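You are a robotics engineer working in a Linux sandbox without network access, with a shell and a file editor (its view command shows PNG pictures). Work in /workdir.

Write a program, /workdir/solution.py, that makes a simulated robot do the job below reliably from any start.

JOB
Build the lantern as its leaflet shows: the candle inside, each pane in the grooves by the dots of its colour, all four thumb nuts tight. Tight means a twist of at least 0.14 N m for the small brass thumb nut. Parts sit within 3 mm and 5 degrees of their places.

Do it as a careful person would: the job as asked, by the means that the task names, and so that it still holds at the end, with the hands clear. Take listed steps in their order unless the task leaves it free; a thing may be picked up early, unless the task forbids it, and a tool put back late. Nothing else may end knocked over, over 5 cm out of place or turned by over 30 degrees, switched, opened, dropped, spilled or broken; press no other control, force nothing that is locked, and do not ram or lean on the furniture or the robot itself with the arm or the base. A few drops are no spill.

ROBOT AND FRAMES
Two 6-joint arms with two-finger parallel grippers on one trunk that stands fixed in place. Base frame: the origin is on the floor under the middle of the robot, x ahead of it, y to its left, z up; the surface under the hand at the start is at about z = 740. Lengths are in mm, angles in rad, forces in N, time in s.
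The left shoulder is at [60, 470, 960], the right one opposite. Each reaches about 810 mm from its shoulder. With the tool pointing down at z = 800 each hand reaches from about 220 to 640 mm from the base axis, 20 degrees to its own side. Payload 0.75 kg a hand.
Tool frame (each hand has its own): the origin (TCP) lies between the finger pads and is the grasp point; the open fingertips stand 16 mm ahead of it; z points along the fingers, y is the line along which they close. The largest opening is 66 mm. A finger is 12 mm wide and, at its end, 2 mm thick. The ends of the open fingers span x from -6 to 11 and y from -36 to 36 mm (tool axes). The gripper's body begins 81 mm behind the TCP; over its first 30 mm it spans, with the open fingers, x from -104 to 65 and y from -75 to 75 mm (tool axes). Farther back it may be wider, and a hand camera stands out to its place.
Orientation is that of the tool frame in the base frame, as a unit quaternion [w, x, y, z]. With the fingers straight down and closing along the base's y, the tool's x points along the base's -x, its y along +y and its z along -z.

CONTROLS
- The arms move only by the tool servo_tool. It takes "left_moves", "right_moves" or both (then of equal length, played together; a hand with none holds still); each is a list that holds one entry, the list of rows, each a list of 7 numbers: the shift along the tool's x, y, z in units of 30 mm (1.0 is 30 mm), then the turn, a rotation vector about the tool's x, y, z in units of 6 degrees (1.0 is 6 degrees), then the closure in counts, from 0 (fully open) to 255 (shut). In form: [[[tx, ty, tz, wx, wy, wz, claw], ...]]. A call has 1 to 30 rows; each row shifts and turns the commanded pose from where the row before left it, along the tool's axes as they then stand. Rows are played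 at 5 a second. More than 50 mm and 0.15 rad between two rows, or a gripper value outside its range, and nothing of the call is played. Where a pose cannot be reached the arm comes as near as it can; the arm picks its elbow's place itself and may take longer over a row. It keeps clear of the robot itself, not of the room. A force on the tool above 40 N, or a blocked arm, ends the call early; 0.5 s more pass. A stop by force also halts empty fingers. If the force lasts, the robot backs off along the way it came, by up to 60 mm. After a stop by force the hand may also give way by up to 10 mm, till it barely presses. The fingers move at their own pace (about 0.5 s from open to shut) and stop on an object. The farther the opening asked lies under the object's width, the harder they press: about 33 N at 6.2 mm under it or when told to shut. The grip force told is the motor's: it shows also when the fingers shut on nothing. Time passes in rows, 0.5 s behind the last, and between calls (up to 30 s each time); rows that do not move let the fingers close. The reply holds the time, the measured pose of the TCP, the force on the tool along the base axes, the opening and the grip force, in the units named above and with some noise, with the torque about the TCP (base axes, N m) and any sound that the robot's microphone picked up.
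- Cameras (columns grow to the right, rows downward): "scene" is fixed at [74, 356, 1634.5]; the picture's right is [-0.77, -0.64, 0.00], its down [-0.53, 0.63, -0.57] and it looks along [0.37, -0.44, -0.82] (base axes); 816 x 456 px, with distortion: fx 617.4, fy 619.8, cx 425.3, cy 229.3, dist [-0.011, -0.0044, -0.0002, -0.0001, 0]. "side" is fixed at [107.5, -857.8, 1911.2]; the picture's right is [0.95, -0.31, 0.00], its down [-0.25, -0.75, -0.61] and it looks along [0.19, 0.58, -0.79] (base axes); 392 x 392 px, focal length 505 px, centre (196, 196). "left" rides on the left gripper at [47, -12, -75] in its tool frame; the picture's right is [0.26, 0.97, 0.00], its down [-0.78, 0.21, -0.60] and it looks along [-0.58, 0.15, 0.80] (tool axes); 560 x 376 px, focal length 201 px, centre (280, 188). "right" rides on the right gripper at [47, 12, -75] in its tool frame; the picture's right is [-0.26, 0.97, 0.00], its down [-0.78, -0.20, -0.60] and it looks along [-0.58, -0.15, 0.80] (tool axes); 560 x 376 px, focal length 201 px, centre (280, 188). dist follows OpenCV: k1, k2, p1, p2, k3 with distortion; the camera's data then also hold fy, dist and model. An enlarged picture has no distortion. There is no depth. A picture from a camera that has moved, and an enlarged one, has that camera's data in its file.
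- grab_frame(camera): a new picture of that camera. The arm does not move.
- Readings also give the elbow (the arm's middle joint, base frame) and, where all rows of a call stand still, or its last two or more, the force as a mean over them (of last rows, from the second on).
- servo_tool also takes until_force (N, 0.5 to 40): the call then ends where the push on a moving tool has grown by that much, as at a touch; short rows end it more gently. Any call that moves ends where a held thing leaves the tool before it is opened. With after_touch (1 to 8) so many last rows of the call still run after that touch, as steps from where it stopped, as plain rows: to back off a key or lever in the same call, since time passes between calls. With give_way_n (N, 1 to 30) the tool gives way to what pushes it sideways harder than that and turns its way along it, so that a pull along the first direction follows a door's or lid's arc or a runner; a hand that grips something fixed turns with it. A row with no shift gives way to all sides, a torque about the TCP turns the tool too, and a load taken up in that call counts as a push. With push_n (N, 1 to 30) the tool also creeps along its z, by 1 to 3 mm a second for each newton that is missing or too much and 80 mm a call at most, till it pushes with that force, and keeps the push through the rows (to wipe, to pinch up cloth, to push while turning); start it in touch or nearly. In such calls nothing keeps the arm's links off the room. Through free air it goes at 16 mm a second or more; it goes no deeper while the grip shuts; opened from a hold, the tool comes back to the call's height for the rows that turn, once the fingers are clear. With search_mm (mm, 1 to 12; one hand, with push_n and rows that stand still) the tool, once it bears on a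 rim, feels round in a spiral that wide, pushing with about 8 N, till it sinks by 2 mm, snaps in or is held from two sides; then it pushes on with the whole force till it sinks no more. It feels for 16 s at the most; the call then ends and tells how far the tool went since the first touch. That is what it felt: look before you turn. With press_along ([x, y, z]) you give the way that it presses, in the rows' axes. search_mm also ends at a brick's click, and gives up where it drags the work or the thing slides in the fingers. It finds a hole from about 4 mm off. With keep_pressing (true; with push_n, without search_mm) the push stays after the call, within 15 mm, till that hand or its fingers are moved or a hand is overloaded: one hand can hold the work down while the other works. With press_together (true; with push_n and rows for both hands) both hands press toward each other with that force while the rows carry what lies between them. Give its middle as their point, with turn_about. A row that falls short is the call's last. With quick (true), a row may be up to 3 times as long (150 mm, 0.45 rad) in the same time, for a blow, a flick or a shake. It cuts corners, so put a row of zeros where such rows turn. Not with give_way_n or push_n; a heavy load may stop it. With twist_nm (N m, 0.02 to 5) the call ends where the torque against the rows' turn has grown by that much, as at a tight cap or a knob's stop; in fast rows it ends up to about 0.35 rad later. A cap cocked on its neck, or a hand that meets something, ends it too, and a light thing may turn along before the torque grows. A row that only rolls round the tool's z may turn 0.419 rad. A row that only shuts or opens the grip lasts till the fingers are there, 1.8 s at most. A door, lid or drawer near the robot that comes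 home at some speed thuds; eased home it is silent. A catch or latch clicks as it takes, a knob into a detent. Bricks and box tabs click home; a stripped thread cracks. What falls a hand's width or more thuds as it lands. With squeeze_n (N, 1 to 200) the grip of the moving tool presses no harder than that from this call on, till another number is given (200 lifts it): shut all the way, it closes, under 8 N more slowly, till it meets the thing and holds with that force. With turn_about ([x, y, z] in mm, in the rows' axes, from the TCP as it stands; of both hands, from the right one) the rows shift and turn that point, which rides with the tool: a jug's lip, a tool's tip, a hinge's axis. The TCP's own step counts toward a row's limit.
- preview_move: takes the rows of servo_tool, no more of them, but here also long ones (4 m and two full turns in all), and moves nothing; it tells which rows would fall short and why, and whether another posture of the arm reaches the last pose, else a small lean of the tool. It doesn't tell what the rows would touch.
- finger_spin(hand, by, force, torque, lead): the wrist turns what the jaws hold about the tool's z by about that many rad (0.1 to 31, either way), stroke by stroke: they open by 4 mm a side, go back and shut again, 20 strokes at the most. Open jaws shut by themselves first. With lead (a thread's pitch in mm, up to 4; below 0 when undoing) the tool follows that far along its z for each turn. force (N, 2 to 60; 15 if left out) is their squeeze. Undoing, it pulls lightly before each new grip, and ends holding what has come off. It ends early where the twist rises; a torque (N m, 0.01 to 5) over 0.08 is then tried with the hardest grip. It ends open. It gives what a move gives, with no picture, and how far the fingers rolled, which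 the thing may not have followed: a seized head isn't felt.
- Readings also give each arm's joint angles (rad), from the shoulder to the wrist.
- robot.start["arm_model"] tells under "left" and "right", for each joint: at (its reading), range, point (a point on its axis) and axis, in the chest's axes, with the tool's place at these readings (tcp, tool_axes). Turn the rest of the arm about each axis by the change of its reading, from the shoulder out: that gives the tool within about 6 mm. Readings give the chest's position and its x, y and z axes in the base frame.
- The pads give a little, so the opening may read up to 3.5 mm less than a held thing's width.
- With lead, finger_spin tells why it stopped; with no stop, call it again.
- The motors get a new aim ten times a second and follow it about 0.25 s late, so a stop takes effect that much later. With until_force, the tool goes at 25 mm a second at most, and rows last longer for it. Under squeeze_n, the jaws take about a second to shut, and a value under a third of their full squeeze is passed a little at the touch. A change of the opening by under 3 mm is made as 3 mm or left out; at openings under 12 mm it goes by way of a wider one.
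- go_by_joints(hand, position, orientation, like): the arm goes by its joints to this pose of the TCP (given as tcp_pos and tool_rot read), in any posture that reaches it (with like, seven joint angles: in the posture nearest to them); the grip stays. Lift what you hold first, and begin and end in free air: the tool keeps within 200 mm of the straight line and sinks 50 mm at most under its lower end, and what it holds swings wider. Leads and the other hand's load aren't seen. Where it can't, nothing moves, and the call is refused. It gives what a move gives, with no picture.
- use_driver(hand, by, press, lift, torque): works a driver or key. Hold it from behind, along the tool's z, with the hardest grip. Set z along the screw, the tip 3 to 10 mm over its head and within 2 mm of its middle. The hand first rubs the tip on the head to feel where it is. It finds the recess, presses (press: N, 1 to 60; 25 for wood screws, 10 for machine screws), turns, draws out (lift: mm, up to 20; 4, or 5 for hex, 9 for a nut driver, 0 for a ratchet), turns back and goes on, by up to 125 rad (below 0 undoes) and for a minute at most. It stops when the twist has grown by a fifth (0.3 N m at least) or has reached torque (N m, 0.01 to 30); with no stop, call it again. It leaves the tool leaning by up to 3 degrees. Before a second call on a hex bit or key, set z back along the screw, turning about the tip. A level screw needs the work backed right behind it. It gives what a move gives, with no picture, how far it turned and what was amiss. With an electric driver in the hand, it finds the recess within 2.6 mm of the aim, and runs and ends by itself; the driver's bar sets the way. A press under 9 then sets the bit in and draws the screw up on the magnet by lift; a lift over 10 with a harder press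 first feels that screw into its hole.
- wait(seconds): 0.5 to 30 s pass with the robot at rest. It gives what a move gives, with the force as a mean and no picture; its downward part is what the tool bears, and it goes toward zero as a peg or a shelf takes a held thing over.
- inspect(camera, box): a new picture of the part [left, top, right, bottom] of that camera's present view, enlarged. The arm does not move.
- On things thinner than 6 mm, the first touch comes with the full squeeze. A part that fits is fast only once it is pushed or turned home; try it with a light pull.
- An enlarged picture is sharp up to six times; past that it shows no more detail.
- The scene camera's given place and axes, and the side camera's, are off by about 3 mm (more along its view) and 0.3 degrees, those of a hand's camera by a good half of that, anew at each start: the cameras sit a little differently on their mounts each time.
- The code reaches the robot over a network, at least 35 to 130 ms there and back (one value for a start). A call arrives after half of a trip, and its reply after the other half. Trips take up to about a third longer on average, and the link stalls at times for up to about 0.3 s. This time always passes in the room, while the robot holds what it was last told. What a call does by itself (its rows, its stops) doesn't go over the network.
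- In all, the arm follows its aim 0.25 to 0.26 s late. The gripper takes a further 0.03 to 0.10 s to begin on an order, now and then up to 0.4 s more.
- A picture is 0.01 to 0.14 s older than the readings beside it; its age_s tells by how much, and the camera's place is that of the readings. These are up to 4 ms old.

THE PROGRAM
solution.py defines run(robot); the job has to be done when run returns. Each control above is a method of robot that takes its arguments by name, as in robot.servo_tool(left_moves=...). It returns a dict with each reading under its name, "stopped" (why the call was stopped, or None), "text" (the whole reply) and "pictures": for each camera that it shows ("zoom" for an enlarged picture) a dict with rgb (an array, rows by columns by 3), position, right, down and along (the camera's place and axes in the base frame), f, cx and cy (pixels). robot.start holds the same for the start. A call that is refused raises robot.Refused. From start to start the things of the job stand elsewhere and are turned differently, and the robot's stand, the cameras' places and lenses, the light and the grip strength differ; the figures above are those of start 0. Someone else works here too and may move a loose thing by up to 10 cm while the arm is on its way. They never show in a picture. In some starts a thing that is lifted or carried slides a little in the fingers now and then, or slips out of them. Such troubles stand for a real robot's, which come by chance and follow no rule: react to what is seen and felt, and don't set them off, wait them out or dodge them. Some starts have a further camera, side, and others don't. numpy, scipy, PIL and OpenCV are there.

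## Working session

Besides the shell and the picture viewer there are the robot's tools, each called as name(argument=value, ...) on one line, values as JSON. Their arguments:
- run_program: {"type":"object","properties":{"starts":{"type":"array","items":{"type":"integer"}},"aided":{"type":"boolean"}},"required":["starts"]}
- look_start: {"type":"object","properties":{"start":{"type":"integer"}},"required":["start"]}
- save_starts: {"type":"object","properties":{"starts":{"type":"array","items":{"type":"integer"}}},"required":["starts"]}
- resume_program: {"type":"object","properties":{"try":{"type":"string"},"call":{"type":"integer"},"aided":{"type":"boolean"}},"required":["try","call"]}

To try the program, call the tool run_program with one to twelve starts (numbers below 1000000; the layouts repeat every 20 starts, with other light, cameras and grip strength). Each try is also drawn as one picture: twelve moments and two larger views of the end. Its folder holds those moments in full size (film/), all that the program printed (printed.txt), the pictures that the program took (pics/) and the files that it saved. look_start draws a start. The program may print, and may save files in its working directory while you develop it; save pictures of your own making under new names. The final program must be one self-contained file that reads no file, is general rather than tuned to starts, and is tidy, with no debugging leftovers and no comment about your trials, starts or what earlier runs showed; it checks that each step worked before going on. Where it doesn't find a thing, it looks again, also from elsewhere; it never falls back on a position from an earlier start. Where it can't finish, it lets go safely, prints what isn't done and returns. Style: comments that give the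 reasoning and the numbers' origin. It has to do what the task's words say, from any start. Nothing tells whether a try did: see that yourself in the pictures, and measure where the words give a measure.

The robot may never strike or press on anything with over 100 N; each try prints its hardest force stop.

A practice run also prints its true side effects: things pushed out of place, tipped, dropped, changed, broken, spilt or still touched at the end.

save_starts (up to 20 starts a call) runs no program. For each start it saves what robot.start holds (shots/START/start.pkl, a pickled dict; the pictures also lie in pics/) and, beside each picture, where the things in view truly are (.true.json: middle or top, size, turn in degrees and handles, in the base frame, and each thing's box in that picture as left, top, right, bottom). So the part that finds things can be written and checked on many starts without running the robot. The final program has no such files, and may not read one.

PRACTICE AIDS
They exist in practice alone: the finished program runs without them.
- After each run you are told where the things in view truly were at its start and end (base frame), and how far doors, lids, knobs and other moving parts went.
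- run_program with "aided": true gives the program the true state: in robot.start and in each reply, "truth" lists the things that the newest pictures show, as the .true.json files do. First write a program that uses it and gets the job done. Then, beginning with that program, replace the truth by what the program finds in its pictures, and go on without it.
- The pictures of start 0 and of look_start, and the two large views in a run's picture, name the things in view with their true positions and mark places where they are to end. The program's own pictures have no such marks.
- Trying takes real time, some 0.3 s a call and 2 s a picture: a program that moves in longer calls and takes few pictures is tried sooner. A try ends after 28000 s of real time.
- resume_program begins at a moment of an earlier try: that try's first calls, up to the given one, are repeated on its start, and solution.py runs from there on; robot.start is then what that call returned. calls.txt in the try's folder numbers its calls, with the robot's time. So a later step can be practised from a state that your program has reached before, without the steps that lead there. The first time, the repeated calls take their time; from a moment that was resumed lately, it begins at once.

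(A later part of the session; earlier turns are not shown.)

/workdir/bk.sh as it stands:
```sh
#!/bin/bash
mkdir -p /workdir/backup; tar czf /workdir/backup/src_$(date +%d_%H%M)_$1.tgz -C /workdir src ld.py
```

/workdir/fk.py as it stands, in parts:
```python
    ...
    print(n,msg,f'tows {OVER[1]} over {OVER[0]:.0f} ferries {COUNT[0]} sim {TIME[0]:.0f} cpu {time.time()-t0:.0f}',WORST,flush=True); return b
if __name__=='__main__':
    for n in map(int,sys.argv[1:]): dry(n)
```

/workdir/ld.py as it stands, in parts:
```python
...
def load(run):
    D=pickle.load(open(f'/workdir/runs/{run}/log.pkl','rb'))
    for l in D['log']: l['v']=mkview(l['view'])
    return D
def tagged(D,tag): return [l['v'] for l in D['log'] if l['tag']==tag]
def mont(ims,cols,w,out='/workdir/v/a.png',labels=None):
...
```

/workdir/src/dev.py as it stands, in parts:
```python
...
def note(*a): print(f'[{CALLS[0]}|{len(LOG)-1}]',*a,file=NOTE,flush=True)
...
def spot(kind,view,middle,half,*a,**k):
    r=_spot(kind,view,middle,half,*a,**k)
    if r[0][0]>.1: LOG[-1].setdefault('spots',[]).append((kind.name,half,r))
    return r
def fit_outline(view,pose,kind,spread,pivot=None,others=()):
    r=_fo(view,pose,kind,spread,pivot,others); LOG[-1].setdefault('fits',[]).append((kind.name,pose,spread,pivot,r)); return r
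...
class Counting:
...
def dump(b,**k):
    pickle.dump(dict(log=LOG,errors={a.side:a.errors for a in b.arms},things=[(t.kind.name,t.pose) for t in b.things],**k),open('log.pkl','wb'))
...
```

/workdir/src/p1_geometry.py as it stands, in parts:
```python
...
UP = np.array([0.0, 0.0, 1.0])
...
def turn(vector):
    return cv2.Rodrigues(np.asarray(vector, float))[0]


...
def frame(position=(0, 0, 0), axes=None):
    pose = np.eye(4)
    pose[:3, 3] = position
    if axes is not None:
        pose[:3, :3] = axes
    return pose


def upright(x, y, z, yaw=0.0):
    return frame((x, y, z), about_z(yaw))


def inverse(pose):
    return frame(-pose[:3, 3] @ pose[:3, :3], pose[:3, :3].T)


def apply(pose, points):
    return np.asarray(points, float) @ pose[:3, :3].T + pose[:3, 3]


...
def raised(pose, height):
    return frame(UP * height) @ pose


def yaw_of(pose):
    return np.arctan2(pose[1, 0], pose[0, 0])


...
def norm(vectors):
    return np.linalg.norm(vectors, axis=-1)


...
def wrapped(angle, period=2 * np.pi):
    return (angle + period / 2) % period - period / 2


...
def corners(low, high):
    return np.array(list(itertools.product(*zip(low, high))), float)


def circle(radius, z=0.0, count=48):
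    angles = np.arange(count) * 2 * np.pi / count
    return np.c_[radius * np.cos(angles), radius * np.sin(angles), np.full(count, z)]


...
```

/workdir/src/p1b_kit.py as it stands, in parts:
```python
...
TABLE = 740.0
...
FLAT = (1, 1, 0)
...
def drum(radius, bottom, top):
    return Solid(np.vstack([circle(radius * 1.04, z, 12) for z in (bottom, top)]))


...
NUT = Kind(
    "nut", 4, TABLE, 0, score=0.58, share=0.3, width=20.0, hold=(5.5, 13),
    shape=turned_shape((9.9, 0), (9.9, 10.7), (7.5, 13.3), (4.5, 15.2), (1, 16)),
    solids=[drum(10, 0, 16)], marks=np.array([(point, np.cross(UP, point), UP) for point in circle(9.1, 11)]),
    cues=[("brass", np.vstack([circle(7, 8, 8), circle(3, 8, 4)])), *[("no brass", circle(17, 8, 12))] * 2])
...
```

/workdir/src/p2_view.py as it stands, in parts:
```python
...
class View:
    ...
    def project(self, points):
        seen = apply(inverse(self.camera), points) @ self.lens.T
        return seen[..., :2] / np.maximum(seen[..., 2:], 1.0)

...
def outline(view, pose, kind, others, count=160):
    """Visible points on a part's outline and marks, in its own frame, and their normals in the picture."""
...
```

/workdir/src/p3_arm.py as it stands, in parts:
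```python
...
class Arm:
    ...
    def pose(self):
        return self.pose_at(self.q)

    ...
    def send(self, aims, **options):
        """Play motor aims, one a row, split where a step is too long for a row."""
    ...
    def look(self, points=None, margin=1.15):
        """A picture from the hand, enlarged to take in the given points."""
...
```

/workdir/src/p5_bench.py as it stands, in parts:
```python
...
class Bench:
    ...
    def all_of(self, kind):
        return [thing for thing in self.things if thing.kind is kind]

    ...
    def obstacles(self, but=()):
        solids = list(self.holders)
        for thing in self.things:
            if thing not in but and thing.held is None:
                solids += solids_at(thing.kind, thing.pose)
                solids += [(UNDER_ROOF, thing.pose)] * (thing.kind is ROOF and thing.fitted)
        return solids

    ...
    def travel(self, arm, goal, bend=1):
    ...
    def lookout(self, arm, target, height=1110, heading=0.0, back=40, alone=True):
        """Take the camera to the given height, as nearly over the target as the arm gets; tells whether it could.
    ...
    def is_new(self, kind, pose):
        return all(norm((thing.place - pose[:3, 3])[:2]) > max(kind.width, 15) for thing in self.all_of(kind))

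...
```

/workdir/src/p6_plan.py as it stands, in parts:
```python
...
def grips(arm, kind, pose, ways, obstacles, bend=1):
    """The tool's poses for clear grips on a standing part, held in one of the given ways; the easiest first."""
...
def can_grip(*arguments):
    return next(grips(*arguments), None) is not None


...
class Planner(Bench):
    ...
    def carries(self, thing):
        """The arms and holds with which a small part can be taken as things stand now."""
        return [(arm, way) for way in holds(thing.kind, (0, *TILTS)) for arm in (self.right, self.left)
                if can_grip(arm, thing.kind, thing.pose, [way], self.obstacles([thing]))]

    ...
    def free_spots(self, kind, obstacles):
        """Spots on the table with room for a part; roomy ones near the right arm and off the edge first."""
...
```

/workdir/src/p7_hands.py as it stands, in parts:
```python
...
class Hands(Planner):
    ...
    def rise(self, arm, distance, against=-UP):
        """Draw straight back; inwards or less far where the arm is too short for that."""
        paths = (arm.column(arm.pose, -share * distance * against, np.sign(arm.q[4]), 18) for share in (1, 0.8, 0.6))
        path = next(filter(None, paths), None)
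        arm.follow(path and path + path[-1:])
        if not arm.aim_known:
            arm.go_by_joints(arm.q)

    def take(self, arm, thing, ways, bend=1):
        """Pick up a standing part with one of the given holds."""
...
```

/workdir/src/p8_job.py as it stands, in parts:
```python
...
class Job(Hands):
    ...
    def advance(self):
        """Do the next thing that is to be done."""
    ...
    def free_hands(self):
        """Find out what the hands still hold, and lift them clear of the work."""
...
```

```bash
cd /workdir && sed -n '1,/^def fit_outline/p' src/p2_view.py; cat src/p4_calibrate.py
```

```text
# ----------------------------------------------------------------------------
# Pictures
# ----------------------------------------------------------------------------

def camera_pose(picture):
    axes = np.array([picture["right"], picture["down"], picture["along"]]).T
    return frame(picture["position"], Rotation.from_matrix(axes).as_matrix())


class View:
    """A picture with the pose of its camera and, for a hand's, the state of that arm."""

    def __init__(self, picture, camera, arm=None):
        self.rgb, self.camera, self.f = picture["rgb"], camera, picture["f"]
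        # The given centre counts from a pixel's corner, OpenCV from its middle.
        self.lens = np.array([[self.f, 0, picture["cx"] - 0.5],
                              [0, picture.get("fy", self.f), picture["cy"] - 0.5], [0, 0, 1]])
        self.size = np.array(self.rgb.shape[1::-1])
        self.side = arm and arm.side
        if arm:
            self.q, self.tool, self.width = arm.q.copy(), arm.pose, arm.width

    def project(self, points):
        seen = apply(inverse(self.camera), points) @ self.lens.T
        return seen[..., :2] / np.maximum(seen[..., 2:], 1.0)

    def shows(self, pixels, border=0):
        return ((pixels > border) & (pixels < self.size - 1 - border)).all(axis=-1)

    def sees(self, points, others=()):
        """Which points are in the picture and hidden by neither the fingers nor the other solids."""
        seen = self.shows(self.project(points), 4)
        for solid, pose in [*(fingers_at(self.tool, self.width) if self.side else ()), *others]:
            back = inverse(pose)
            seen &= ~solid.hides(apply(back, self.camera[:3, 3]), apply(back, points), 1.0)
        return seen

    def scale_at(self, point):
        """Pixels a mm."""
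        return self.f / max(apply(inverse(self.camera), point)[2], 1.0)

    def box_round(self, points, margin):
        """The box to enlarge so that the points fill the picture; None for all of it."""
        pixels = np.clip(self.project(points), 0, self.size)
        low, high = pixels.min(axis=0), pixels.max(axis=0)
        share = max(((high - low) / self.size).max() * margin, 1 / 6)   # sharp up to six times
        if share > 0.92:
            return None
        half = self.size * share / 2
        middle = np.clip((low + high) / 2, half, self.size - half)
        return [int(round(v)) for v in np.r_[middle - half, middle + half]]

    def plan(self, plane, half, scale, image=None):
        """The picture as it lies on a plane's x and y, and the map from there back to pixels."""
        to_mm = np.array([[1 / scale, 0, -half], [0, 1 / scale, -half], [0, 0, 1]])
        back = self.lens @ (inverse(self.camera) @ plane)[:3, [0, 1, 3]] @ to_mm
        count = int(2 * half * scale) + 1
        flat = cv2.warpPerspective(self.rgb if image is None else image, back, (count, count),
                                   flags=cv2.WARP_INVERSE_MAP | cv2.INTER_LINEAR)
        grid = np.arange(count)
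        flat[back[2, 0] * grid + back[2, 1] * grid[:, None] + back[2, 2] < 10] = 0   # behind the lens
        return flat, back


def colour_map(rgb, colour):
    """How clearly each pixel has a named colour, from 0 to 1.

    Hues are ratios of the channels, with room for the cameras' colour casts.
    Brightness is taken against the lit table, as the exposure varies.
    """
    r, g, b = np.moveaxis(rgb.astype(np.float32) + 8, -1, 0)
    wood = (r > 1.1 * g) & (r < 1.6 * g) & (b < 0.7 * g) & (b > 0.45 * g) & (r > 90)
    light = np.maximum(r, g) / (np.percentile(r[wood], 60) if wood.mean() > 0.03 else 160)
    tests = {
        "red": lambda: [(r - 1.9 * np.maximum(g, b)) / r * 3, (r - 40) / 10],
        "green": lambda: [(g - 1.25 * np.maximum(r, b)) / g * 4],
        "blue": lambda: [(b - 1.35 * np.maximum(r, g)) / b * 4],
        "yellow": lambda: [(g - 2.4 * b) / g * 4, (g / r - 0.68) * 15],
        "teal": lambda: [(np.minimum(g, b) - 1.4 * r) / g * 5],
        "brass": lambda: [(g * g / (r * b) - 1.45) * 4, (r / g - 0.85) * 10],
        "white": lambda: [(b / np.maximum(r, g) - 0.6) * 8, (light - 0.5) * 8],
        "black": lambda: [(0.42 - light) * 10, (b / r - 0.6) * 6],
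        "brown": lambda: [(0.6 - light) * 8, (r / g - 1.08) * 12],
    }[colour]()
    return np.prod(np.clip(tests, 0, 1), axis=0, dtype=np.float32)


def spot(kind, view, middle, half, yaws=None, count=1):
    """Where within a level square a picture shows the cues of a kind: [(score, pose)].

    The score is the product of the cues' shares, so every cue has to be there.
    """
    scale = float(np.clip(50 / half, 0.4, 1))
    shown = np.ones(view.rgb.shape[:2], np.float32)
    for solid, pose in fingers_at(view.tool, view.width) if view.side else ():
        cv2.fillConvexPoly(shown, cv2.convexHull(view.project(apply(pose, solid.points)).astype(np.int32)), 0)
    blur = 0.6 / scale * view.scale_at(middle)
    maps = []
    for colour, _ in kind.cues:
        there = colour_map(view.rgb, colour.split()[-1])
        maps.append(cv2.GaussianBlur((1 - there if colour.startswith("no ") else there) * shown, (0, 0), blur))
    if yaws is None:
        yaws = np.arange(0, kind.period or 0.01, 0.3 if kind is POST else 0.06)
    scores = []
    for yaw in yaws:
        stand = upright(*middle, yaw)
        means = [np.mean([view.plan(frame(point), half, scale, image)[0] for point in apply(stand, points)], axis=0)
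                 for image, (_, points) in zip(maps, kind.cues)]
        scores.append(np.prod(means, axis=0))
    best, turned, found = np.max(scores, axis=0), np.argmax(scores, axis=0), []
    for _ in range(count):
        row, column = np.unravel_index(best.argmax(), best.shape)
        x, y = np.array([column, row]) / scale - half + middle[:2]
        found.append((float(best[row, column]), upright(x, y, middle[2], yaws[turned[row, column]])))
        cv2.circle(best, (int(column), int(row)), int(19 * scale), 0, -1)
    return found


def draw_dots(dots, half, scale):
    """Dots as a picture to match."""
    count = int(2 * half * scale) + 1
    image = np.zeros((count, count), np.uint8)
    for x, y, radius in dots:
        centre = np.round((np.array([x, y]) + half) * scale * 16).astype(int)
        cv2.circle(image, tuple(centre), int(radius * scale * 16), 255, -1, cv2.LINE_AA, 4)
    return image.astype(np.float32) / 255


def peak_shift(a, b, c):
    """Where the top of a parabola through three neighbours lies."""
    return 0.5 * (a - c) / np.minimum(a - 2 * b + c, -1e-9)


def match_dots(view, pose, dots, chosen, search):
    """Find the chosen painted dots within so many mm of where the pose puts them."""
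    half, scale = 78, 4
    flat, back = view.plan(pose, half, scale, view.rgb.max(axis=2).astype(np.float32))
    blur = max(0.7, 0.6 * scale / view.scale_at(pose[:3, 3]))
    model = cv2.GaussianBlur(draw_dots(dots, half, scale), (0, 0), blur)
    points, pixels, m = [], [], int(search * scale)
    for x, y, radius in dots[chosen]:
        place = (np.array([x, y]) + half) * scale
        (u, v), w = place.round().astype(int), int((radius + 1.3) * scale)
        score = cv2.matchTemplate(flat[v - w - m:v + w + m + 1, u - w - m:u + w + m + 1],
                                  model[v - w:v + w + 1, u - w:u + w + 1], cv2.TM_CCOEFF_NORMED)
        row, column = np.unravel_index(score.argmax(), score.shape)
        if score[row, column] > 0.8 and 0 < min(row, column) and max(row, column) < 2 * m:
            place += [column - m + peak_shift(*score[row, column - 1:column + 2]),
                      row - m + peak_shift(*score[row - 1:row + 2, column])]
            pixel = back @ [*place, 1]
            points.append((x, y, 0))
            pixels.append(pixel[:2] / pixel[2])
    return np.reshape(points, (-1, 3)), np.reshape(pixels, (-1, 2))


def fit_dots(view, guess, dots, level=False):
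    """The pose of a painted face, and the number of its dots that bear it out.

    The large dots go first, as the small ones stand too close for a wide search.
    A face known to be level needs fewer: its height and lean are then held to what a calibrated arm makes of them.
    """
    hold = 0.1 / np.array([50, 50, 0.5, 0.002, 0.002, 1]) * level
    step = np.zeros(6)
    for search, smallest in ((4.5, 2.9), (3, 2.9), (2, 1.4), (1.5, 0), (1, 0)):
        points, pixels = match_dots(view, nudged(guess, step), dots, dots[:, 2] > smallest, search)
        if len(points) < (2 if level else 6):
            return guess, 0
        fit = least_squares(lambda x: np.r_[(view.project(apply(nudged(guess, x), points)) - pixels).ravel(), x * hold],
                            step, loss="soft_l1", f_scale=0.3, x_scale=[1, 1, 1, .01, .01, .01])
        step = fit.x
    return nudged(guess, step), (norm(fit.fun[:-6].reshape(-1, 2)) < 0.7).sum()


def fit_dots_near(view, guess, dots):
    """The same for a level face that may have been pushed by up to 15 mm."""
    fits = []
    for shift in [np.zeros(3), *circle(6, 0, 6), *circle(12, 0, 12)]:
        fits.append(fit_dots(view, guess @ frame(shift), dots, level=True))
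        if fits[-1][1] > 0.4 * len(dots):
            break
    return max(fits, key=lambda fit: fit[1])


def outline(view, pose, kind, others, count=160):
    """Visible points on a part's outline and marks, in its own frame, and their normals in the picture."""
    shape = kind.shape
    pixels = view.project(apply(pose, shape))
    first = cv2.convexHull(pixels.astype(np.float32), returnPoints=False)[:, 0]
    second = np.roll(first, -1)
    sides = pixels[second] - pixels[first]
    ends = np.r_[0, np.cumsum(norm(sides))]
    side, share = np.divmod(np.interp((np.arange(count) + 0.5) / count * ends[-1], ends, range(len(ends))), 1)
    side = side.astype(int)
    points = shape[first[side]] + share[:, None] * (shape[second[side]] - shape[first[side]])
    along = sides[side]
    if kind.marks is not None:
        at, way, face = kind.marks.transpose(1, 0, 2)
        facing = (unit(apply(inverse(pose), view.camera[:3, 3]) - at) * face).sum(axis=1) > 0.15
        at, way = at[facing], way[facing]
        points = np.vstack([points, at])
        along = np.vstack([along, view.project(apply(pose, at + 0.1 * way)) - view.project(apply(pose, at))])
    seen = view.sees(apply(pose, points), others)
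    return points[seen], (unit(along)[:, ::-1] * (1, -1))[seen]


def edge_maps(view):
    """For 12 directions, how clearly the colour changes along it at each pixel.

    A value of 1 is a few times the picture's own grain and wood texture.
    """
    image = cv2.GaussianBlur(np.sqrt(view.rgb.astype(np.float32)), (0, 0), 1.2)
    dx, dy = cv2.Sobel(image, -1, 1, 0), cv2.Sobel(image, -1, 0, 1)
    xx, xy, yy = (dx * dx).sum(axis=2), (dx * dy).sum(axis=2), (dy * dy).sum(axis=2)
    grain = 3 * np.sqrt(np.median(xx + yy)) + 0.2
    angles = np.arange(12) * np.pi / 12
    along = np.array([np.sqrt(np.maximum(c * c * xx + 2 * c * s * xy + s * s * yy, 0))
                      for c, s in zip(np.cos(angles), np.sin(angles))], np.float32)
    return np.maximum(along - np.roll(along, 6, axis=0), 0) / np.float32(grain)


def direction_of(normals):
    return np.round(np.arctan2(normals[:, 1], normals[:, 0]) * 12 / np.pi).astype(int) % 12


def fit_outline(view, pose, kind, spread, pivot=None, others=()):
# ----------------------------------------------------------------------------
# Finding the base, and calibrating the arms on its dots
# ----------------------------------------------------------------------------

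def settle_on_rows(view, pose):
    """Correct a rough pose of the base by the middles of its coloured dots.

    An uncalibrated camera sees the base tilted by some degrees, which is
    more than the match of single dots can bridge.
    """
    half, scale = 80, 2
    for _ in range(2):
        flat, back = view.plan(pose, half, scale)
        points, pixels = [], []
        for side, colour in enumerate(SIDE_COLOURS):
            found = colour_map(flat, colour)
            for group in np.split(SIDE_DOTS[side], [1]):
                mask = cv2.GaussianBlur(draw_dots(group, half, scale), (0, 0), 1.5)
                score = cv2.matchTemplate(np.pad(found, 16), mask, cv2.TM_CCORR) / mask.sum()
                row, column = np.unravel_index(score.argmax(), score.shape)
                if score[row, column] > 0.15:
                    x, y = group[len(group) // 2][:2]
                    pixel = back @ [(x + half) * scale + column - 16, (y + half) * scale + row - 16, 1]
                    points.append((x, y, 0))
                    pixels.append(pixel[:2] / pixel[2])
        if len(points) >= 5:
            pose = nudged(pose, least_squares(
                lambda step: np.r_[(view.project(apply(nudged(pose, step), points)) - pixels).ravel(),
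                                   step[2] / 15, step[3:5] / 0.06],
                np.zeros(6), loss="soft_l1", x_scale=[1, 1, 1, .01, .01, .01]).x)
    return pose


def sight_base(view, guess, search=0):
    """The base's pose in a view, or None if it isn't there."""
    if search:
        guess = settle_on_rows(view, spot(BASE, view, guess[:3, 3], search)[0][1])
    pose, count = fit_dots(view, guess, BASE_DOTS)
    return pose if count >= 40 else None


# Spread of the errors before calibration: the joints' zeros, the shoulder's
# shift and turn, and the camera's shift and turn on its mount.
ERROR_SPREAD = np.repeat([0.05, 0.05, 8.0, 0.01, 1.8, 0.003], 3)
# How well one sighting gives the camera's pose (mm and rad), the arm's own unsteadiness included.
SIGHTING_NOISE = np.r_[np.full(3, 0.25), np.full(3, 0.001)]


def sighting_miss(arm, q, seen, base):
    """How far the base as seen from the camera lies from where it stands."""
    miss = inverse(base) @ arm.pose_at(q) @ arm.mount @ seen
    return np.r_[miss[:3, 3], turn_vector(miss)] / SIGHTING_NOISE


def calibrate(arms, sightings, base):
    """Fit the arms' errors and the base's pose to all sightings: (that pose, the misses' size in units of their noise).

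    A sighting is (arm, q, the base in the camera's frame).
    """
    def unpack(x):
        for k, arm in enumerate(arms):
            arm.errors = x[18 * k:18 * k + 18].copy()
        return upright(x[-3], x[-2], BASE_TOP, x[-1])

    def misses(x):
        pose = unpack(x)
        return np.concatenate([sighting_miss(*sighting, pose) for sighting in sightings]
                              + [arm.errors / ERROR_SPREAD for arm in arms])

    start = np.concatenate([arm.errors for arm in arms] + [[*base[:2, 3], yaw_of(base)]])
    fit = least_squares(misses, start, x_scale="jac", loss="soft_l1", f_scale=3, max_nfev=30)
    return unpack(fit.x), np.sqrt(np.mean(fit.fun ** 2))


def calibration_poses(arm, base, count):
    """Motor angles that show the base in as different postures as possible.

    The hand stays 90 mm over the rods and on the robot's side of the base,
    well away from the leaflet behind it.
    """
    chance, middle, candidates = np.random.default_rng(0), base[:3, 3], []
    given = arm.robot.start["pictures"][arm.side]
    for _ in range(4000):
        place = middle + (chance.uniform(-240, -20), arm.sign * chance.uniform(-40, 300), 0)
        place[2] = chance.uniform(ROD_TOP + 90, ROD_TOP + 170)
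        way = middle - place
        tilt = np.clip(np.arctan2(norm(way[:2]), -way[2]) - chance.uniform(0.1, 0.6), 0, 0.8)
        axes = tool_axes(bearing(way) + chance.uniform(-0.5, 0.5), tilt) @ about_z(chance.uniform(-2, 2))
        pose = frame(place, axes)
        # The fingers begin about 170 rows down in the picture.
        pixels = View(given, pose @ arm.mount).project(apply(base, RODS * 1.35))
        if (place[0] < 200 or norm(way) > 370 or pixels.min() < 15
                or pixels[:, 0].max() > 545 or pixels[:, 1].max() > 185):
            continue
        q = arm.angles_for(pose, 1, 590)
        if q is not None and q[4] > 0.5 and abs(q[3]) < 1.2:
            candidates.append(q)
        if len(candidates) == 60:
            break
    if len(candidates) < count:
        raise Trouble(f"the {arm.side} hand can't get a view of the base")

    def information(q):
        seen, errors, rows = inverse(arm.pose_at(q) @ arm.mount) @ base, arm.errors, []
        for step in np.diag(ERROR_SPREAD * 1e-3):
            arm.errors = errors + step
            rows.append(sighting_miss(arm, q, seen, base) * 1e3)
        arm.errors = errors
        return np.array(rows) @ np.array(rows).T

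    gains, known, chosen = [information(q) for q in candidates], np.eye(18), []
    for _ in range(count):
        k = max(range(len(gains)), key=lambda k: np.linalg.slogdet(known + gains[k])[1])
        known = known + gains.pop(k)
        chosen.append(candidates.pop(k))
    # The steepest view goes first: it is the one that the uncalibrated arm spoils least.
    steepest = max(chosen + candidates, key=lambda q: unit((arm.pose_at(q) @ arm.mount)[:3, 3] - middle)[2])
    return [steepest] + sorted(chosen, key=lambda q: q[5])
```

```bash
cd /workdir && cat src/e6.py src/e12.py build.sh; cat > src/e13.py <<'E'
def run(robot):
    b=Job(Counting(robot)); 
    try:
        b.advance(); b.advance()
        def nuts(): return [t for t in b.robot.truth if 'small brass' in t['name']]
        for k,nut in enumerate(list(b.all_of(NUT))):
            try:
                c=b.carries(nut)
                if not c: continue
                arm,way=c[0]; b.take(arm,nut,[way])
                spots=b.free_spots(NUT,b.obstacles())
                spots=[s for s in spots if 60<norm(s[:3,3]-nut.place) and can_grip(arm,NUT,raised(s,130),[inverse(nut.held)],b.obstacles())]
                tool=next(grips(arm,NUT,raised(spots[0],130),[inverse(nut.held)],b.obstacles()))
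                tool=raised(tool,(30,-50,30,10)[k])
                b.travel(arm,tool); at=(arm.pose@nut.held)[:3,3]
                arm.opening=40; q=arm.aim+np.eye(6)[0]*0.05*(-1)**k
                try: arm.send([q,q,q])
                except Trouble: pass
                arm.thing=None; b.things.remove(nut); b.rise(arm,30); b.robot.wait(seconds=2)
                b.lookout(arm,at*FLAT+UP*TABLE); arm.look()
                new=[t for t in nuts() if b.is_new(NUT,frame(t['centre'])) and not any(norm(np.array(t['centre'])-p)<3 for p in b.lost)]
                note('DROP',at.round(),[(t['centre'],t['size']) for t in new])
                for t in new[:1]:
                    p=np.array(t['centre']); b.lost.append(p); b.holders.append((drum(12,-10,10),frame(p)))
                    b.lookout(arm,p,1000); TAG[0]='drop'; arm.look(p+corners((-20,-20,-10),(20,20,10))); TAG[0]=''
            except Exception as e: note('ERR',repr(e)); b.free_hands()
    finally: dump(b)
E
./build.sh src/dev.py src/e13.py
```

```text
def run(robot):
    global Job
    if robot.start['clock']>1:
        b=restore(robot,pickle.loads(base64.b64decode(STATE))); STOP[0]=COUNT; STEP[0]=int(''.join(c for c in AFTER if c.isdigit()))
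        for a in b.arms:
            if a.side+'_tcp_pos' in robot.start: a.read(robot.start)
    else: b=Job(Counting(robot))
    Job=lambda r:b
    try: _run(b.robot)
    except Halt: print('halted')
    finally: dump(b)
# dev: emulate a swung pane (the left hand takes it back with another tilt than it thinks); stop before the roof
_si=Hands.set_in
def si(s,arm,*a,**k):
    p=arm.thing; c=p.kind.name.split()[0]
    if c in('green','red','yellow') and not getattr(p,'tried',0):
        p.tried=1; g=globals(); h=g['holds']; tilt={'green':2.15,'red':1.8,'yellow':1.36}[c]
        g['holds']=lambda kind,t,at:h(kind,[tilt],at)
        try: s.hand_over(p,s.right)
        finally: g['holds']=h
        note('SWUNG true lean',upr(p.held)); p.held=frame(axes=turn(np.array([0,1.36-tilt,0])))@p.held if abs(upr(frame(axes=turn(np.array([0,1.36-tilt,0])))@p.held)[0]+78)<8 else frame(axes=turn(np.array([0,tilt-1.36,0])))@p.held
        note('believed',upr(p.held)); s.look_at_load(s.left); return s.set_pane(p.kind)
    _si(s,arm,*a,**k)
Hands.set_in=si
#!/bin/bash
# build.sh [dev files...]
cd /workdir; cat $(ls src/p*.py | LC_ALL=C sort -t_ -k1,1) "$@" > solution.py
python3 -m py_compile solution.py
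```

run_program(starts=[40,46,51,52,57,59], aided=true)

```text
start 40: the program ran to its end; ended at 299 s after 180 calls; force stops 0; side effects: none; picture: runs/042_start40/film.png
truly, at the start (base frame, mm): weighted lantern base middle [422.0, -77.0, 812.0], turned 125.0 degrees; grooved post middle [495.0, -287.0, 800.0], turned -90.0 degrees; grooved post middle [495.0, -339.0, 800.0], turned -90.0 degrees; grooved post middle [495.0, -391.0, 800.0], turned -90.0 degrees; grooved post middle [495.0, -443.0, 800.0], turned -90.0 degrees; red pane middle [471.0, 216.0, 798.0], turned -3.0 degrees; yellow pane middle [473.0, 266.0, 798.0], turned -3.0 degrees; blue pane middle [465.0, 116.0, 798.0], turned -3.0 degrees; green pane middle [468.0, 166.0, 798.0], turned -3.0 degrees; battery candle middle [365.0, 73.0, 761.0], turned 22.0 degrees; lantern roof middle [350.0, -434.0, 759.0], turned -38.0 degrees; small brass thumb nut middle [306.0, -205.0, 748.0], turned -163.0 degrees; small brass thumb nut middle [336.0, -309.0, 748.0], turned -97.0 degrees; small brass thumb nut middle [360.0, -208.0, 748.0], turned 38.0 degrees; small brass thumb nut middle [432.0, -313.0, 748.0], turned 133.0 degrees; pane holder middle [469.0, 191.0, 753.0], turned -93.0 degrees
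truly, at the end (base frame, mm): weighted lantern base middle [422.0, -77.0, 812.0], turned 125.0 degrees; grooved post middle [495.0, -287.0, 800.0], turned -90.0 degrees; grooved post middle [495.0, -339.0, 800.0], turned -90.0 degrees; grooved post middle [495.0, -391.0, 800.0], turned -90.0 degrees; grooved post middle [495.0, -443.0, 800.0], turned -90.0 degrees; red pane middle [471.0, 216.0, 798.0], turned -3.0 degrees; yellow pane middle [473.0, 266.0, 798.0], turned -3.0 degrees; blue pane middle [465.0, 116.0, 798.0], turned -3.0 degrees; green pane middle [468.0, 166.0, 798.0], turned -3.0 degrees; battery candle middle [365.0, 73.0, 761.0], turned 22.0 degrees; lantern roof middle [351.0, -434.0, 759.0], turned -38.0 degrees; small brass thumb nut middle [290.0, -368.0, 749.0], turned 77.0 degrees; small brass thumb nut middle [295.0, -276.0, 748.0], turned -50.0 degrees; small brass thumb nut middle [294.0, -347.0, 748.0], turned -46.0 degrees; small brass thumb nut middle [269.0, -240.0, 750.0], turned 147.0 degrees; post holder middle [495.0, -365.0, 753.0], turned -90.0 degrees

start 46: the program ran to its end; ended at 291 s after 179 calls; force stops 0; side effects: none; picture: runs/042_start46/film.png
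truly, at the start (base frame, mm): weighted lantern base middle [390.0, -27.0, 812.0], turned 52.0 degrees; grooved post middle [488.0, -239.0, 800.0], turned -89.0 degrees; grooved post middle [489.0, -291.0, 800.0], turned -89.0 degrees; grooved post middle [490.0, -343.0, 800.0], turned -89.0 degrees; grooved post middle [490.0, -395.0, 800.0], turned -89.0 degrees; red pane middle [459.0, 238.0, 798.0], turned -22.0 degrees; yellow pane middle [478.0, 284.0, 798.0], turned -22.0 degrees; blue pane middle [422.0, 145.0, 798.0], turned -22.0 degrees; green pane middle [441.0, 191.0, 798.0], turned -22.0 degrees; battery candle middle [321.0, 133.0, 761.0], turned 59.0 degrees; lantern roof middle [342.0, -427.0, 759.0], turned 103.0 degrees; small brass thumb nut middle [295.0, -170.0, 748.0], turned -29.0 degrees; small brass thumb nut middle [396.0, -227.0, 748.0], turned -52.0 degrees; small brass thumb nut middle [466.0, -179.0, 748.0], turned 19.0 degrees; small brass thumb nut middle [309.0, -295.0, 748.0], turned -93.0 degrees; pane holder middle [450.0, 215.0, 753.0], turned -112.0 degrees
truly, at the end (base frame, mm): weighted lantern base middle [390.0, -27.0, 812.0], turned 52.0 degrees; grooved post middle [488.0, -239.0, 800.0], turned -89.0 degrees; grooved post middle [489.0, -291.0, 800.0], turned -89.0 degrees; grooved post middle [490.0, -343.0, 800.0], turned -89.0 degrees; grooved post middle [490.0, -395.0, 800.0], turned -89.0 degrees; red pane middle [459.0, 238.0, 798.0], turned -22.0 degrees; yellow pane middle [478.0, 284.0, 798.0], turned -22.0 degrees; blue pane middle [422.0, 145.0, 798.0], turned -22.0 degrees; green pane middle [441.0, 191.0, 798.0], turned -22.0 degrees; battery candle middle [321.0, 133.0, 761.0], turned 59.0 degrees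; lantern roof middle [342.0, -427.0, 759.0], turned 103.0 degrees; small brass thumb nut middle [292.0, -327.0, 748.0], turned -76.0 degrees; small brass thumb nut middle [300.0, -305.0, 750.0], turned -87.0 degrees; small brass thumb nut middle [362.0, -301.0, 748.0], turned 130.0 degrees; small brass thumb nut middle [350.0, -227.0, 748.0], turned -50.0 degrees; post holder middle [489.0, -317.0, 753.0], turned -89.0 degrees

start 51: the program ran to its end; ended at 290 s after 172 calls; force stops 0; side effects: none; picture: runs/042_start51/film.png
truly, at the start (base frame, mm): weighted lantern base middle [444.0, -164.0, 812.0], turned 170.0 degrees; grooved post middle [485.0, -372.0, 800.0], turned -87.0 degrees; grooved post middle [488.0, -424.0, 800.0], turned -87.0 degrees; grooved post middle [491.0, -476.0, 800.0], turned -87.0 degrees; grooved post middle [494.0, -528.0, 800.0], turned -87.0 degrees; red pane middle [435.0, 121.0, 798.0], turned 16.0 degrees; yellow pane middle [422.0, 169.0, 798.0], turned 16.0 degrees; blue pane middle [462.0, 25.0, 798.0], turned 16.0 degrees; green pane middle [448.0, 73.0, 798.0], turned 16.0 degrees; battery candle middle [314.0, -27.0, 761.0], turned 140.0 degrees; lantern roof middle [332.0, -504.0, 759.0], turned -85.0 degrees; small brass thumb nut middle [316.0, -188.0, 748.0], turned -57.0 degrees; small brass thumb nut middle [297.0, -398.0, 748.0], turned 132.0 degrees; small brass thumb nut middle [372.0, -271.0, 748.0], turned -33.0 degrees; small brass thumb nut middle [484.0, -287.0, 748.0], turned 120.0 degrees; pane holder middle [442.0, 97.0, 753.0], turned -74.0 degrees
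truly, at the end (base frame, mm): weighted lantern base middle [444.0, -164.0, 812.0], turned 170.0 degrees; grooved post middle [485.0, -372.0, 800.0], turned -87.0 degrees; grooved post middle [488.0, -424.0, 800.0], turned -87.0 degrees; grooved post middle [491.0, -476.0, 800.0], turned -87.0 degrees; grooved post middle [494.0, -528.0, 800.0], turned -87.0 degrees; red pane middle [435.0, 121.0, 798.0], turned 16.0 degrees; yellow pane middle [422.0, 169.0, 798.0], turned 16.0 degrees; blue pane middle [462.0, 25.0, 798.0], turned 16.0 degrees; green pane middle [448.0, 73.0, 798.0], turned 16.0 degrees; battery candle middle [314.0, -27.0, 761.0], turned 140.0 degrees; lantern roof middle [332.0, -504.0, 759.0], turned -85.0 degrees; small brass thumb nut middle [301.0, -346.0, 750.0], turned -153.0 degrees; small brass thumb nut middle [355.0, -378.0, 748.0], turned 110.0 degrees; small brass thumb nut middle [301.0, -280.0, 750.0], turned 6.0 degrees; small brass thumb nut middle [362.0, -321.0, 748.0], turned 98.0 degrees; post holder middle [489.0, -450.0, 753.0], turned -87.0 degrees

start 52: the program ran to its end; ended at 278 s after 173 calls; force stops 0; side effects: none; picture: runs/042_start52/film.png
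truly, at the start (base frame, mm): weighted lantern base middle [462.0, -113.0, 812.0], turned 84.0 degrees; grooved post middle [500.0, -266.0, 800.0], turned -92.0 degrees; grooved post middle [498.0, -318.0, 800.0], turned -92.0 degrees; grooved post middle [496.0, -370.0, 800.0], turned -92.0 degrees; grooved post middle [494.0, -422.0, 800.0], turned -92.0 degrees; red pane middle [414.0, 187.0, 798.0], turned -7.0 degrees; yellow pane middle [420.0, 236.0, 798.0], turned -7.0 degrees; blue pane middle [401.0, 87.0, 798.0], turned -7.0 degrees; green pane middle [407.0, 137.0, 798.0], turned -7.0 degrees; battery candle middle [326.0, -45.0, 761.0], turned -59.0 degrees; lantern roof middle [368.0, -395.0, 759.0], turned -93.0 degrees; small brass thumb nut middle [340.0, -147.0, 748.0], turned 99.0 degrees; small brass thumb nut middle [277.0, -218.0, 748.0], turned 121.0 degrees; small brass thumb nut middle [393.0, -223.0, 748.0], turned 81.0 degrees; small brass thumb nut middle [313.0, -280.0, 748.0], turned -44.0 degrees; pane holder middle [410.0, 162.0, 753.0], turned -97.0 degrees
truly, at the end (base frame, mm): weighted lantern base middle [462.0, -113.0, 812.0], turned 84.0 degrees; grooved post middle [500.0, -266.0, 800.0], turned -92.0 degrees; grooved post middle [498.0, -318.0, 800.0], turned -92.0 degrees; grooved post middle [496.0, -370.0, 800.0], turned -92.0 degrees; grooved post middle [494.0, -422.0, 800.0], turned -92.0 degrees; red pane middle [414.0, 187.0, 798.0], turned -7.0 degrees; yellow pane middle [420.0, 236.0, 798.0], turned -7.0 degrees; blue pane middle [401.0, 87.0, 798.0], turned -7.0 degrees; green pane middle [407.0, 137.0, 798.0], turned -7.0 degrees; battery candle middle [326.0, -45.0, 761.0], turned -59.0 degrees;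 lantern roof middle [368.0, -395.0, 759.0], turned -93.0 degrees; small brass thumb nut middle [328.0, -226.0, 748.0], turned 88.0 degrees; small brass thumb nut middle [375.0, -285.0, 748.0], turned 98.0 degrees; small brass thumb nut middle [311.0, -278.0, 748.0], turned -134.0 degrees; small brass thumb nut middle [334.0, -167.0, 748.0], turned -171.0 degrees; post holder middle [497.0, -344.0, 753.0], turned -92.0 degrees

start 57: the program ran to its end; ended at 290 s after 170 calls; force stops 0; side effects: none; picture: runs/042_start57/film.png
truly, at the start (base frame, mm): weighted lantern base middle [512.0, -11.0, 812.0], turned -92.0 degrees; grooved post middle [515.0, -217.0, 800.0], turned -83.0 degrees; grooved post middle [522.0, -269.0, 800.0], turned -83.0 degrees; grooved post middle [528.0, -321.0, 800.0], turned -83.0 degrees; grooved post middle [534.0, -372.0, 800.0], turned -83.0 degrees; red pane middle [499.0, 230.0, 798.0], turned 11.0 degrees; yellow pane middle [489.0, 279.0, 798.0], turned 11.0 degrees; blue pane middle [518.0, 131.0, 798.0], turned 11.0 degrees; green pane middle [508.0, 181.0, 798.0], turned 11.0 degrees; battery candle middle [369.0, 154.0, 761.0], turned 80.0 degrees; lantern roof middle [385.0, -315.0, 759.0], turned 15.0 degrees; small brass thumb nut middle [406.0, -16.0, 748.0], turned 3.0 degrees; small brass thumb nut middle [401.0, -197.0, 748.0], turned -151.0 degrees; small brass thumb nut middle [530.0, -125.0, 748.0], turned 127.0 degrees; small brass thumb nut middle [387.0, -114.0, 748.0], turned 84.0 degrees; post holder middle [525.0, -295.0, 753.0], turned -83.0 degrees
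truly, at the end (base frame, mm): weighted lantern base middle [512.0, -11.0, 812.0], turned -92.0 degrees; grooved post middle [515.0, -217.0, 800.0], turned -83.0 degrees; grooved post middle [522.0, -269.0, 800.0], turned -83.0 degrees; grooved post middle [528.0, -321.0, 800.0], turned -83.0 degrees; grooved post middle [534.0, -372.0, 800.0], turned -83.0 degrees; red pane middle [499.0, 230.0, 798.0], turned 11.0 degrees; yellow pane middle [489.0, 279.0, 798.0], turned 11.0 degrees; blue pane middle [518.0, 131.0, 798.0], turned 11.0 degrees; green pane middle [508.0, 181.0, 798.0], turned 11.0 degrees; battery candle middle [369.0, 154.0, 761.0], turned 80.0 degrees; lantern roof middle [385.0, -315.0, 759.0], turned 15.0 degrees; small brass thumb nut middle [336.0, -206.0, 748.0], turned -132.0 degrees; small brass thumb nut middle [480.0, -160.0, 748.0], turned -136.0 degrees; small brass thumb nut middle [413.0, -206.0, 748.0], turned 65.0 degrees; post holder middle [525.0, -295.0, 753.0], turned -83.0 degrees; leaflet middle [696.0, 10.0, 873.0], turned -90.0 degrees

start 59: the program ran to its end; ended at 269 s after 175 calls; force stops 0; side effects: none; picture: runs/042_start59/film.png
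truly, at the start (base frame, mm): weighted lantern base middle [383.0, 38.0, 812.0], turned -29.0 degrees; grooved post middle [495.0, -187.0, 800.0], turned -90.0 degrees; grooved post middle [495.0, -239.0, 800.0], turned -90.0 degrees; grooved post middle [495.0, -291.0, 800.0], turned -90.0 degrees; grooved post middle [495.0, -343.0, 800.0], turned -90.0 degrees; red pane middle [421.0, 298.0, 798.0], turned 12.0 degrees; yellow pane middle [410.0, 347.0, 798.0], turned 12.0 degrees; blue pane middle [442.0, 201.0, 798.0], turned 12.0 degrees; green pane middle [431.0, 249.0, 798.0], turned 12.0 degrees; battery candle middle [295.0, 209.0, 761.0], turned -165.0 degrees; lantern roof middle [379.0, -335.0, 759.0], turned -87.0 degrees; small brass thumb nut middle [326.0, -131.0, 748.0], turned 74.0 degrees; small brass thumb nut middle [335.0, -199.0, 748.0], turned 154.0 degrees; small brass thumb nut middle [407.0, -78.0, 748.0], turned -166.0 degrees; small brass thumb nut middle [435.0, -182.0, 748.0], turned -41.0 degrees; pane holder middle [426.0, 274.0, 753.0], turned -78.0 degrees
truly, at the end (base frame, mm): weighted lantern base middle [383.0, 38.0, 812.0], turned -29.0 degrees; grooved post middle [495.0, -187.0, 800.0], turned -90.0 degrees; grooved post middle [495.0, -239.0, 800.0], turned -90.0 degrees; grooved post middle [495.0, -291.0, 800.0], turned -90.0 degrees; grooved post middle [495.0, -343.0, 800.0], turned -90.0 degrees; red pane middle [421.0, 298.0, 798.0], turned 12.0 degrees; yellow pane middle [410.0, 347.0, 798.0], turned 12.0 degrees; blue pane middle [442.0, 201.0, 798.0], turned 12.0 degrees; green pane middle [431.0, 249.0, 798.0], turned 12.0 degrees; battery candle middle [295.0, 209.0, 761.0], turned -165.0 degrees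; lantern roof middle [379.0, -335.0, 759.0], turned -87.0 degrees; small brass thumb nut middle [330.0, -261.0, 748.0], turned 96.0 degrees; small brass thumb nut middle [337.0, -188.0, 748.0], turned 147.0 degrees; small brass thumb nut middle [318.0, -127.0, 748.0], turned -166.0 degrees; small brass thumb nut middle [383.0, -139.0, 748.0], turned -1.0 degrees; post holder middle [495.0, -265.0, 753.0], turned -90.0 degrees
```

```bash
cd /workdir && grep -h -E "DROP|ERR" runs/042_*/note.txt | cut -c1-170; cat > t4.py <<'E'
from ld import *
ims=[];lab=[]
for r in sorted(glob.glob('runs/042_*')):
    D=load(r[5:])
    for k,v in enumerate(tagged(D,'drop')): ims.append(v.rgb); lab.append(f'{r[-2:]}.{k}')
mont(ims,6,260,labels=lab)
E
python t4.py
```

```text
[129|68] DROP [ 284. -270.  897.] [([295.0, -276.0, 748.0], [20.0, 20.0, 16.0])]
[141|71] ERR Trouble("the right arm's move ended early: stopped in row 9 (right hand): the held thing left the tool; the commanded pose is now the measured one")
[162|74] DROP [ 285. -332.  900.] [([290.0, -368.0, 749.0], [20.0, 20.0, 16.0]), ([294.0, -347.0, 748.0], [20.0, 20.0, 16.0])]
[178|77] DROP [ 284. -206.  878.] [([294.0, -347.0, 748.0], [20.0, 20.0, 16.0]), ([269.0, -240.0, 750.0], [20.0, 20.0, 16.0])]
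[126|66] DROP [ 332. -235.  901.] [([350.0, -227.0, 748.0], [20.0, 20.0, 16.0])]
[143|70] DROP [ 301. -314.  819.] [([292.0, -327.0, 748.0], [20.0, 20.0, 16.0])]
[161|74] DROP [ 346. -301.  900.] [([300.0, -305.0, 750.0], [20.0, 20.0, 16.0])]
[177|77] DROP [ 364. -299.  880.] [([362.0, -301.0, 748.0], [20.0, 20.0, 16.0])]
[122|60] DROP [ 297. -332.  899.] [([301.0, -346.0, 750.0], [20.0, 20.0, 16.0])]
[138|64] DROP [ 301. -267.  818.] [([301.0, -280.0, 750.0], [20.0, 20.0, 16.0])]
[154|68] DROP [ 365. -380.  901.] [([355.0, -378.0, 748.0], [20.0, 20.0, 16.0])]
[170|72] DROP [ 364. -318.  878.] [([362.0, -321.0, 748.0], [20.0, 20.0, 16.0])]
[122|60] DROP [ 380. -282.  901.] [([375.0, -285.0, 748.0], [20.0, 20.0, 16.0])]
[139|64] DROP [ 317. -204.  820.] [([328.0, -226.0, 748.0], [20.0, 20.0, 16.0])]
[155|68] DROP [ 316. -156.  900.] [([334.0, -167.0, 748.0], [20.0, 20.0, 16.0])]
[171|72] DROP [ 317. -283.  880.] [([311.0, -278.0, 748.0], [20.0, 20.0, 16.0])]
[126|59] DROP [ 331. -203.  898.] [([336.0, -206.0, 748.0], [20.0, 20.0, 16.0])]
[145|63] DROP [ 331. -139.  822.] [([336.0, -142.0, 748.0], [20.0, 20.0, 16.0])]
[150|65] ERR Trouble("the nut isn't at [ 395. -194.] any more")
[168|68] DROP [ 395. -187.  881.] [([480.0, -160.0, 748.0], [20.0, 20.0, 16.0]), ([413.0, -206.0, 748.0], [20.0, 20.0, 16.0])]
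[123|63] DROP [ 379. -220.  899.] [([330.0, -261.0, 748.0], [20.0, 20.0, 16.0])]
[139|67] DROP [ 315. -126.  818.] [([337.0, -188.0, 748.0], [20.0, 20.0, 16.0])]
[154|70] DROP [ 316. -126.  902.] [([318.0, -127.0, 748.0], [20.0, 20.0, 16.0])]
[173|73] DROP [ 380. -138.  880.] [([383.0, -139.0, 748.0], [20.0, 20.0, 16.0])]
```

View /workdir/v/a.png

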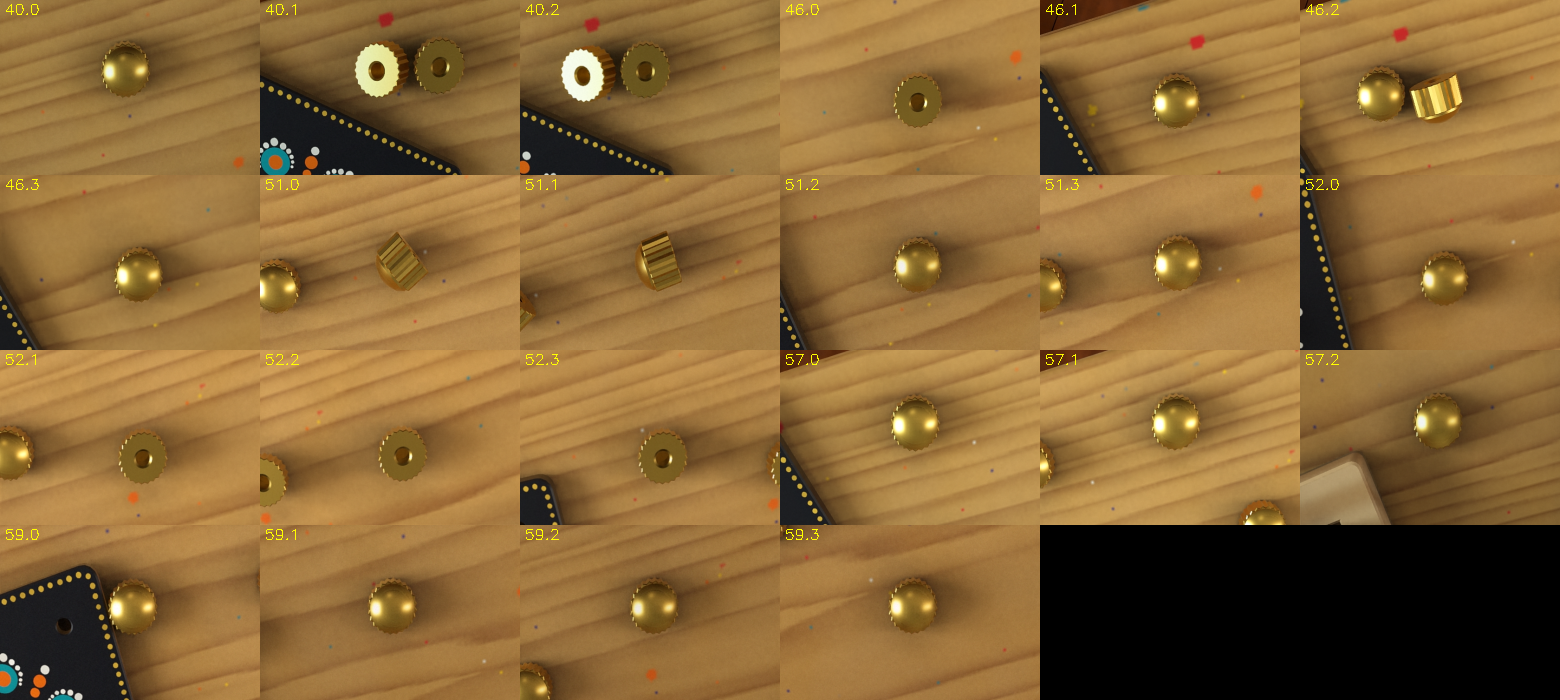

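```bash
cd /workdir; ./bk.sh ctx12_a; cat > t4.py <<'E'
from ld import *
from dataclasses import replace
def moved_nut(pose,extra,**k):
    marks=np.vstack([NUT.marks,extra])@pose[:3,:3].T; marks[:,0]+=pose[:3,3]
    return replace(NUT,shape=apply(pose,NUT.shape),marks=marks,**k)
def ring(r,z,face,n): return np.array([(p,np.cross(UP,p),face*UP) for p in circle(r,z,n)])
FOOT=np.vstack([ring(3.4,0,-1,48),ring(9.9,0,-1,24)])
SIDE=moved_nut(frame(UP*10,turn((0,np.pi/2,0)))@frame(-UP*5.5),FOOT,period=2*np.pi)
DOME=moved_nut(frame(UP*10.5,turn((0,np.pi,0)))@frame(-UP*5.5),FOOT)
BIG=replace(NUT,shape=NUT.shape*1.22,marks=NUT.marks*np.array([1.22,1,1])[:,None])
def allfits(v,g):
    r=[fit_outline(v,g,NUT,(3,3,.3,0,0,0)),fit_outline(v,g,BIG,(3,3,.3,0,0,0)),fit_outline(v,g,DOME,(3,3,.3,.1,.1,0))]
    s=sorted((fit_outline(v,g@upright(0,0,0,k*np.pi/3),SIDE,(3,3,.3,0,0,.35)) for k in range(6)),key=lambda f:-f[1])
    o=[f for f in s if abs(wrapped(yaw_of(f[0])-yaw_of(s[0][0])))>1]
    return r+[s[0],o[0]]
if __name__=='__main__':
  ims=[];lab=[]
  for r in sorted(glob.glob('runs/042_*')):
    D=load(r[5:])
    for k,v in enumerate(tagged(D,'drop')):
        ray=v.camera[:3,:3]@np.linalg.solve(v.lens,[*(v.size/2),1]); c=v.camera[:3,3]+ray*(TABLE+8-v.camera[2,3])/ray[2]
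        sc,g=spot(NUT,v,c*FLAT+UP*TABLE,14)[0]
        f=allfits(v,g); j=np.argmax([x[1] for x in f]); K=[NUT,BIG,DOME,SIDE,SIDE][j]
        print(r[-2:],k,f'cue {sc:.2f}',' '.join(f'{x[1]:.2f}' for x in f),'NBDSS'[j])
        pts,_=outline(v,f[j][0],K,[]); im=v.rgb.copy()
        for p in v.project(apply(f[j][0],pts)): im[int(round(p[1])),int(round(p[0]))]=(255,0,255)
        c=v.project(f[j][0][:3,3]+UP*8).astype(int); ims.append(im[c[1]-80:c[1]+80,c[0]-80:c[0]+80]); lab.append(f'{r[-2:]}.{k}')
  mont(ims,6,260,labels=lab)
E
time python t4.py
```

```text
40 0 cue 0.95 0.51 0.28 0.34 0.42 0.42 N
40 1 cue 0.64 0.45 0.21 0.54 0.39 0.32 D
40 2 cue 0.89 0.48 0.24 0.53 0.40 0.38 D
46 0 cue 0.99 0.54 0.19 0.55 0.39 0.38 D
46 1 cue 0.95 0.42 0.25 0.38 0.54 0.41 S
46 2 cue 0.87 0.37 0.17 0.37 0.76 0.67 S
46 3 cue 0.96 0.50 0.24 0.42 0.45 0.45 N
51 0 cue 0.99 0.32 0.27 0.40 0.82 0.53 S
51 1 cue 0.99 0.38 0.20 0.40 0.83 0.45 S
51 2 cue 0.96 0.50 0.26 0.41 0.49 0.43 N
51 3 cue 0.97 0.50 0.25 0.43 0.44 0.44 N
52 0 cue 0.96 0.51 0.23 0.36 0.42 0.41 N
52 1 cue 1.00 0.51 0.22 0.57 0.43 0.36 D
52 2 cue 1.00 0.56 0.16 0.53 0.34 0.33 N
52 3 cue 1.00 0.50 0.16 0.56 0.39 0.36 D
57 0 cue 0.94 0.54 0.25 0.42 0.42 0.40 N
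57 1 cue 0.94 0.47 0.21 0.43 0.43 0.39 N
57 2 cue 0.97 0.50 0.26 0.45 0.46 0.44 N
59 0 cue 0.89 0.44 0.24 0.32 0.49 0.42 S
59 1 cue 0.94 0.51 0.25 0.25 0.44 0.43 N
59 2 cue 0.95 0.48 0.23 0.39 0.47 0.44 N
59 3 cue 0.96 0.53 0.22 0.47 0.42 0.41 N
real	0m46.835s
user	0m42.910s
sys	0m4.040s
```

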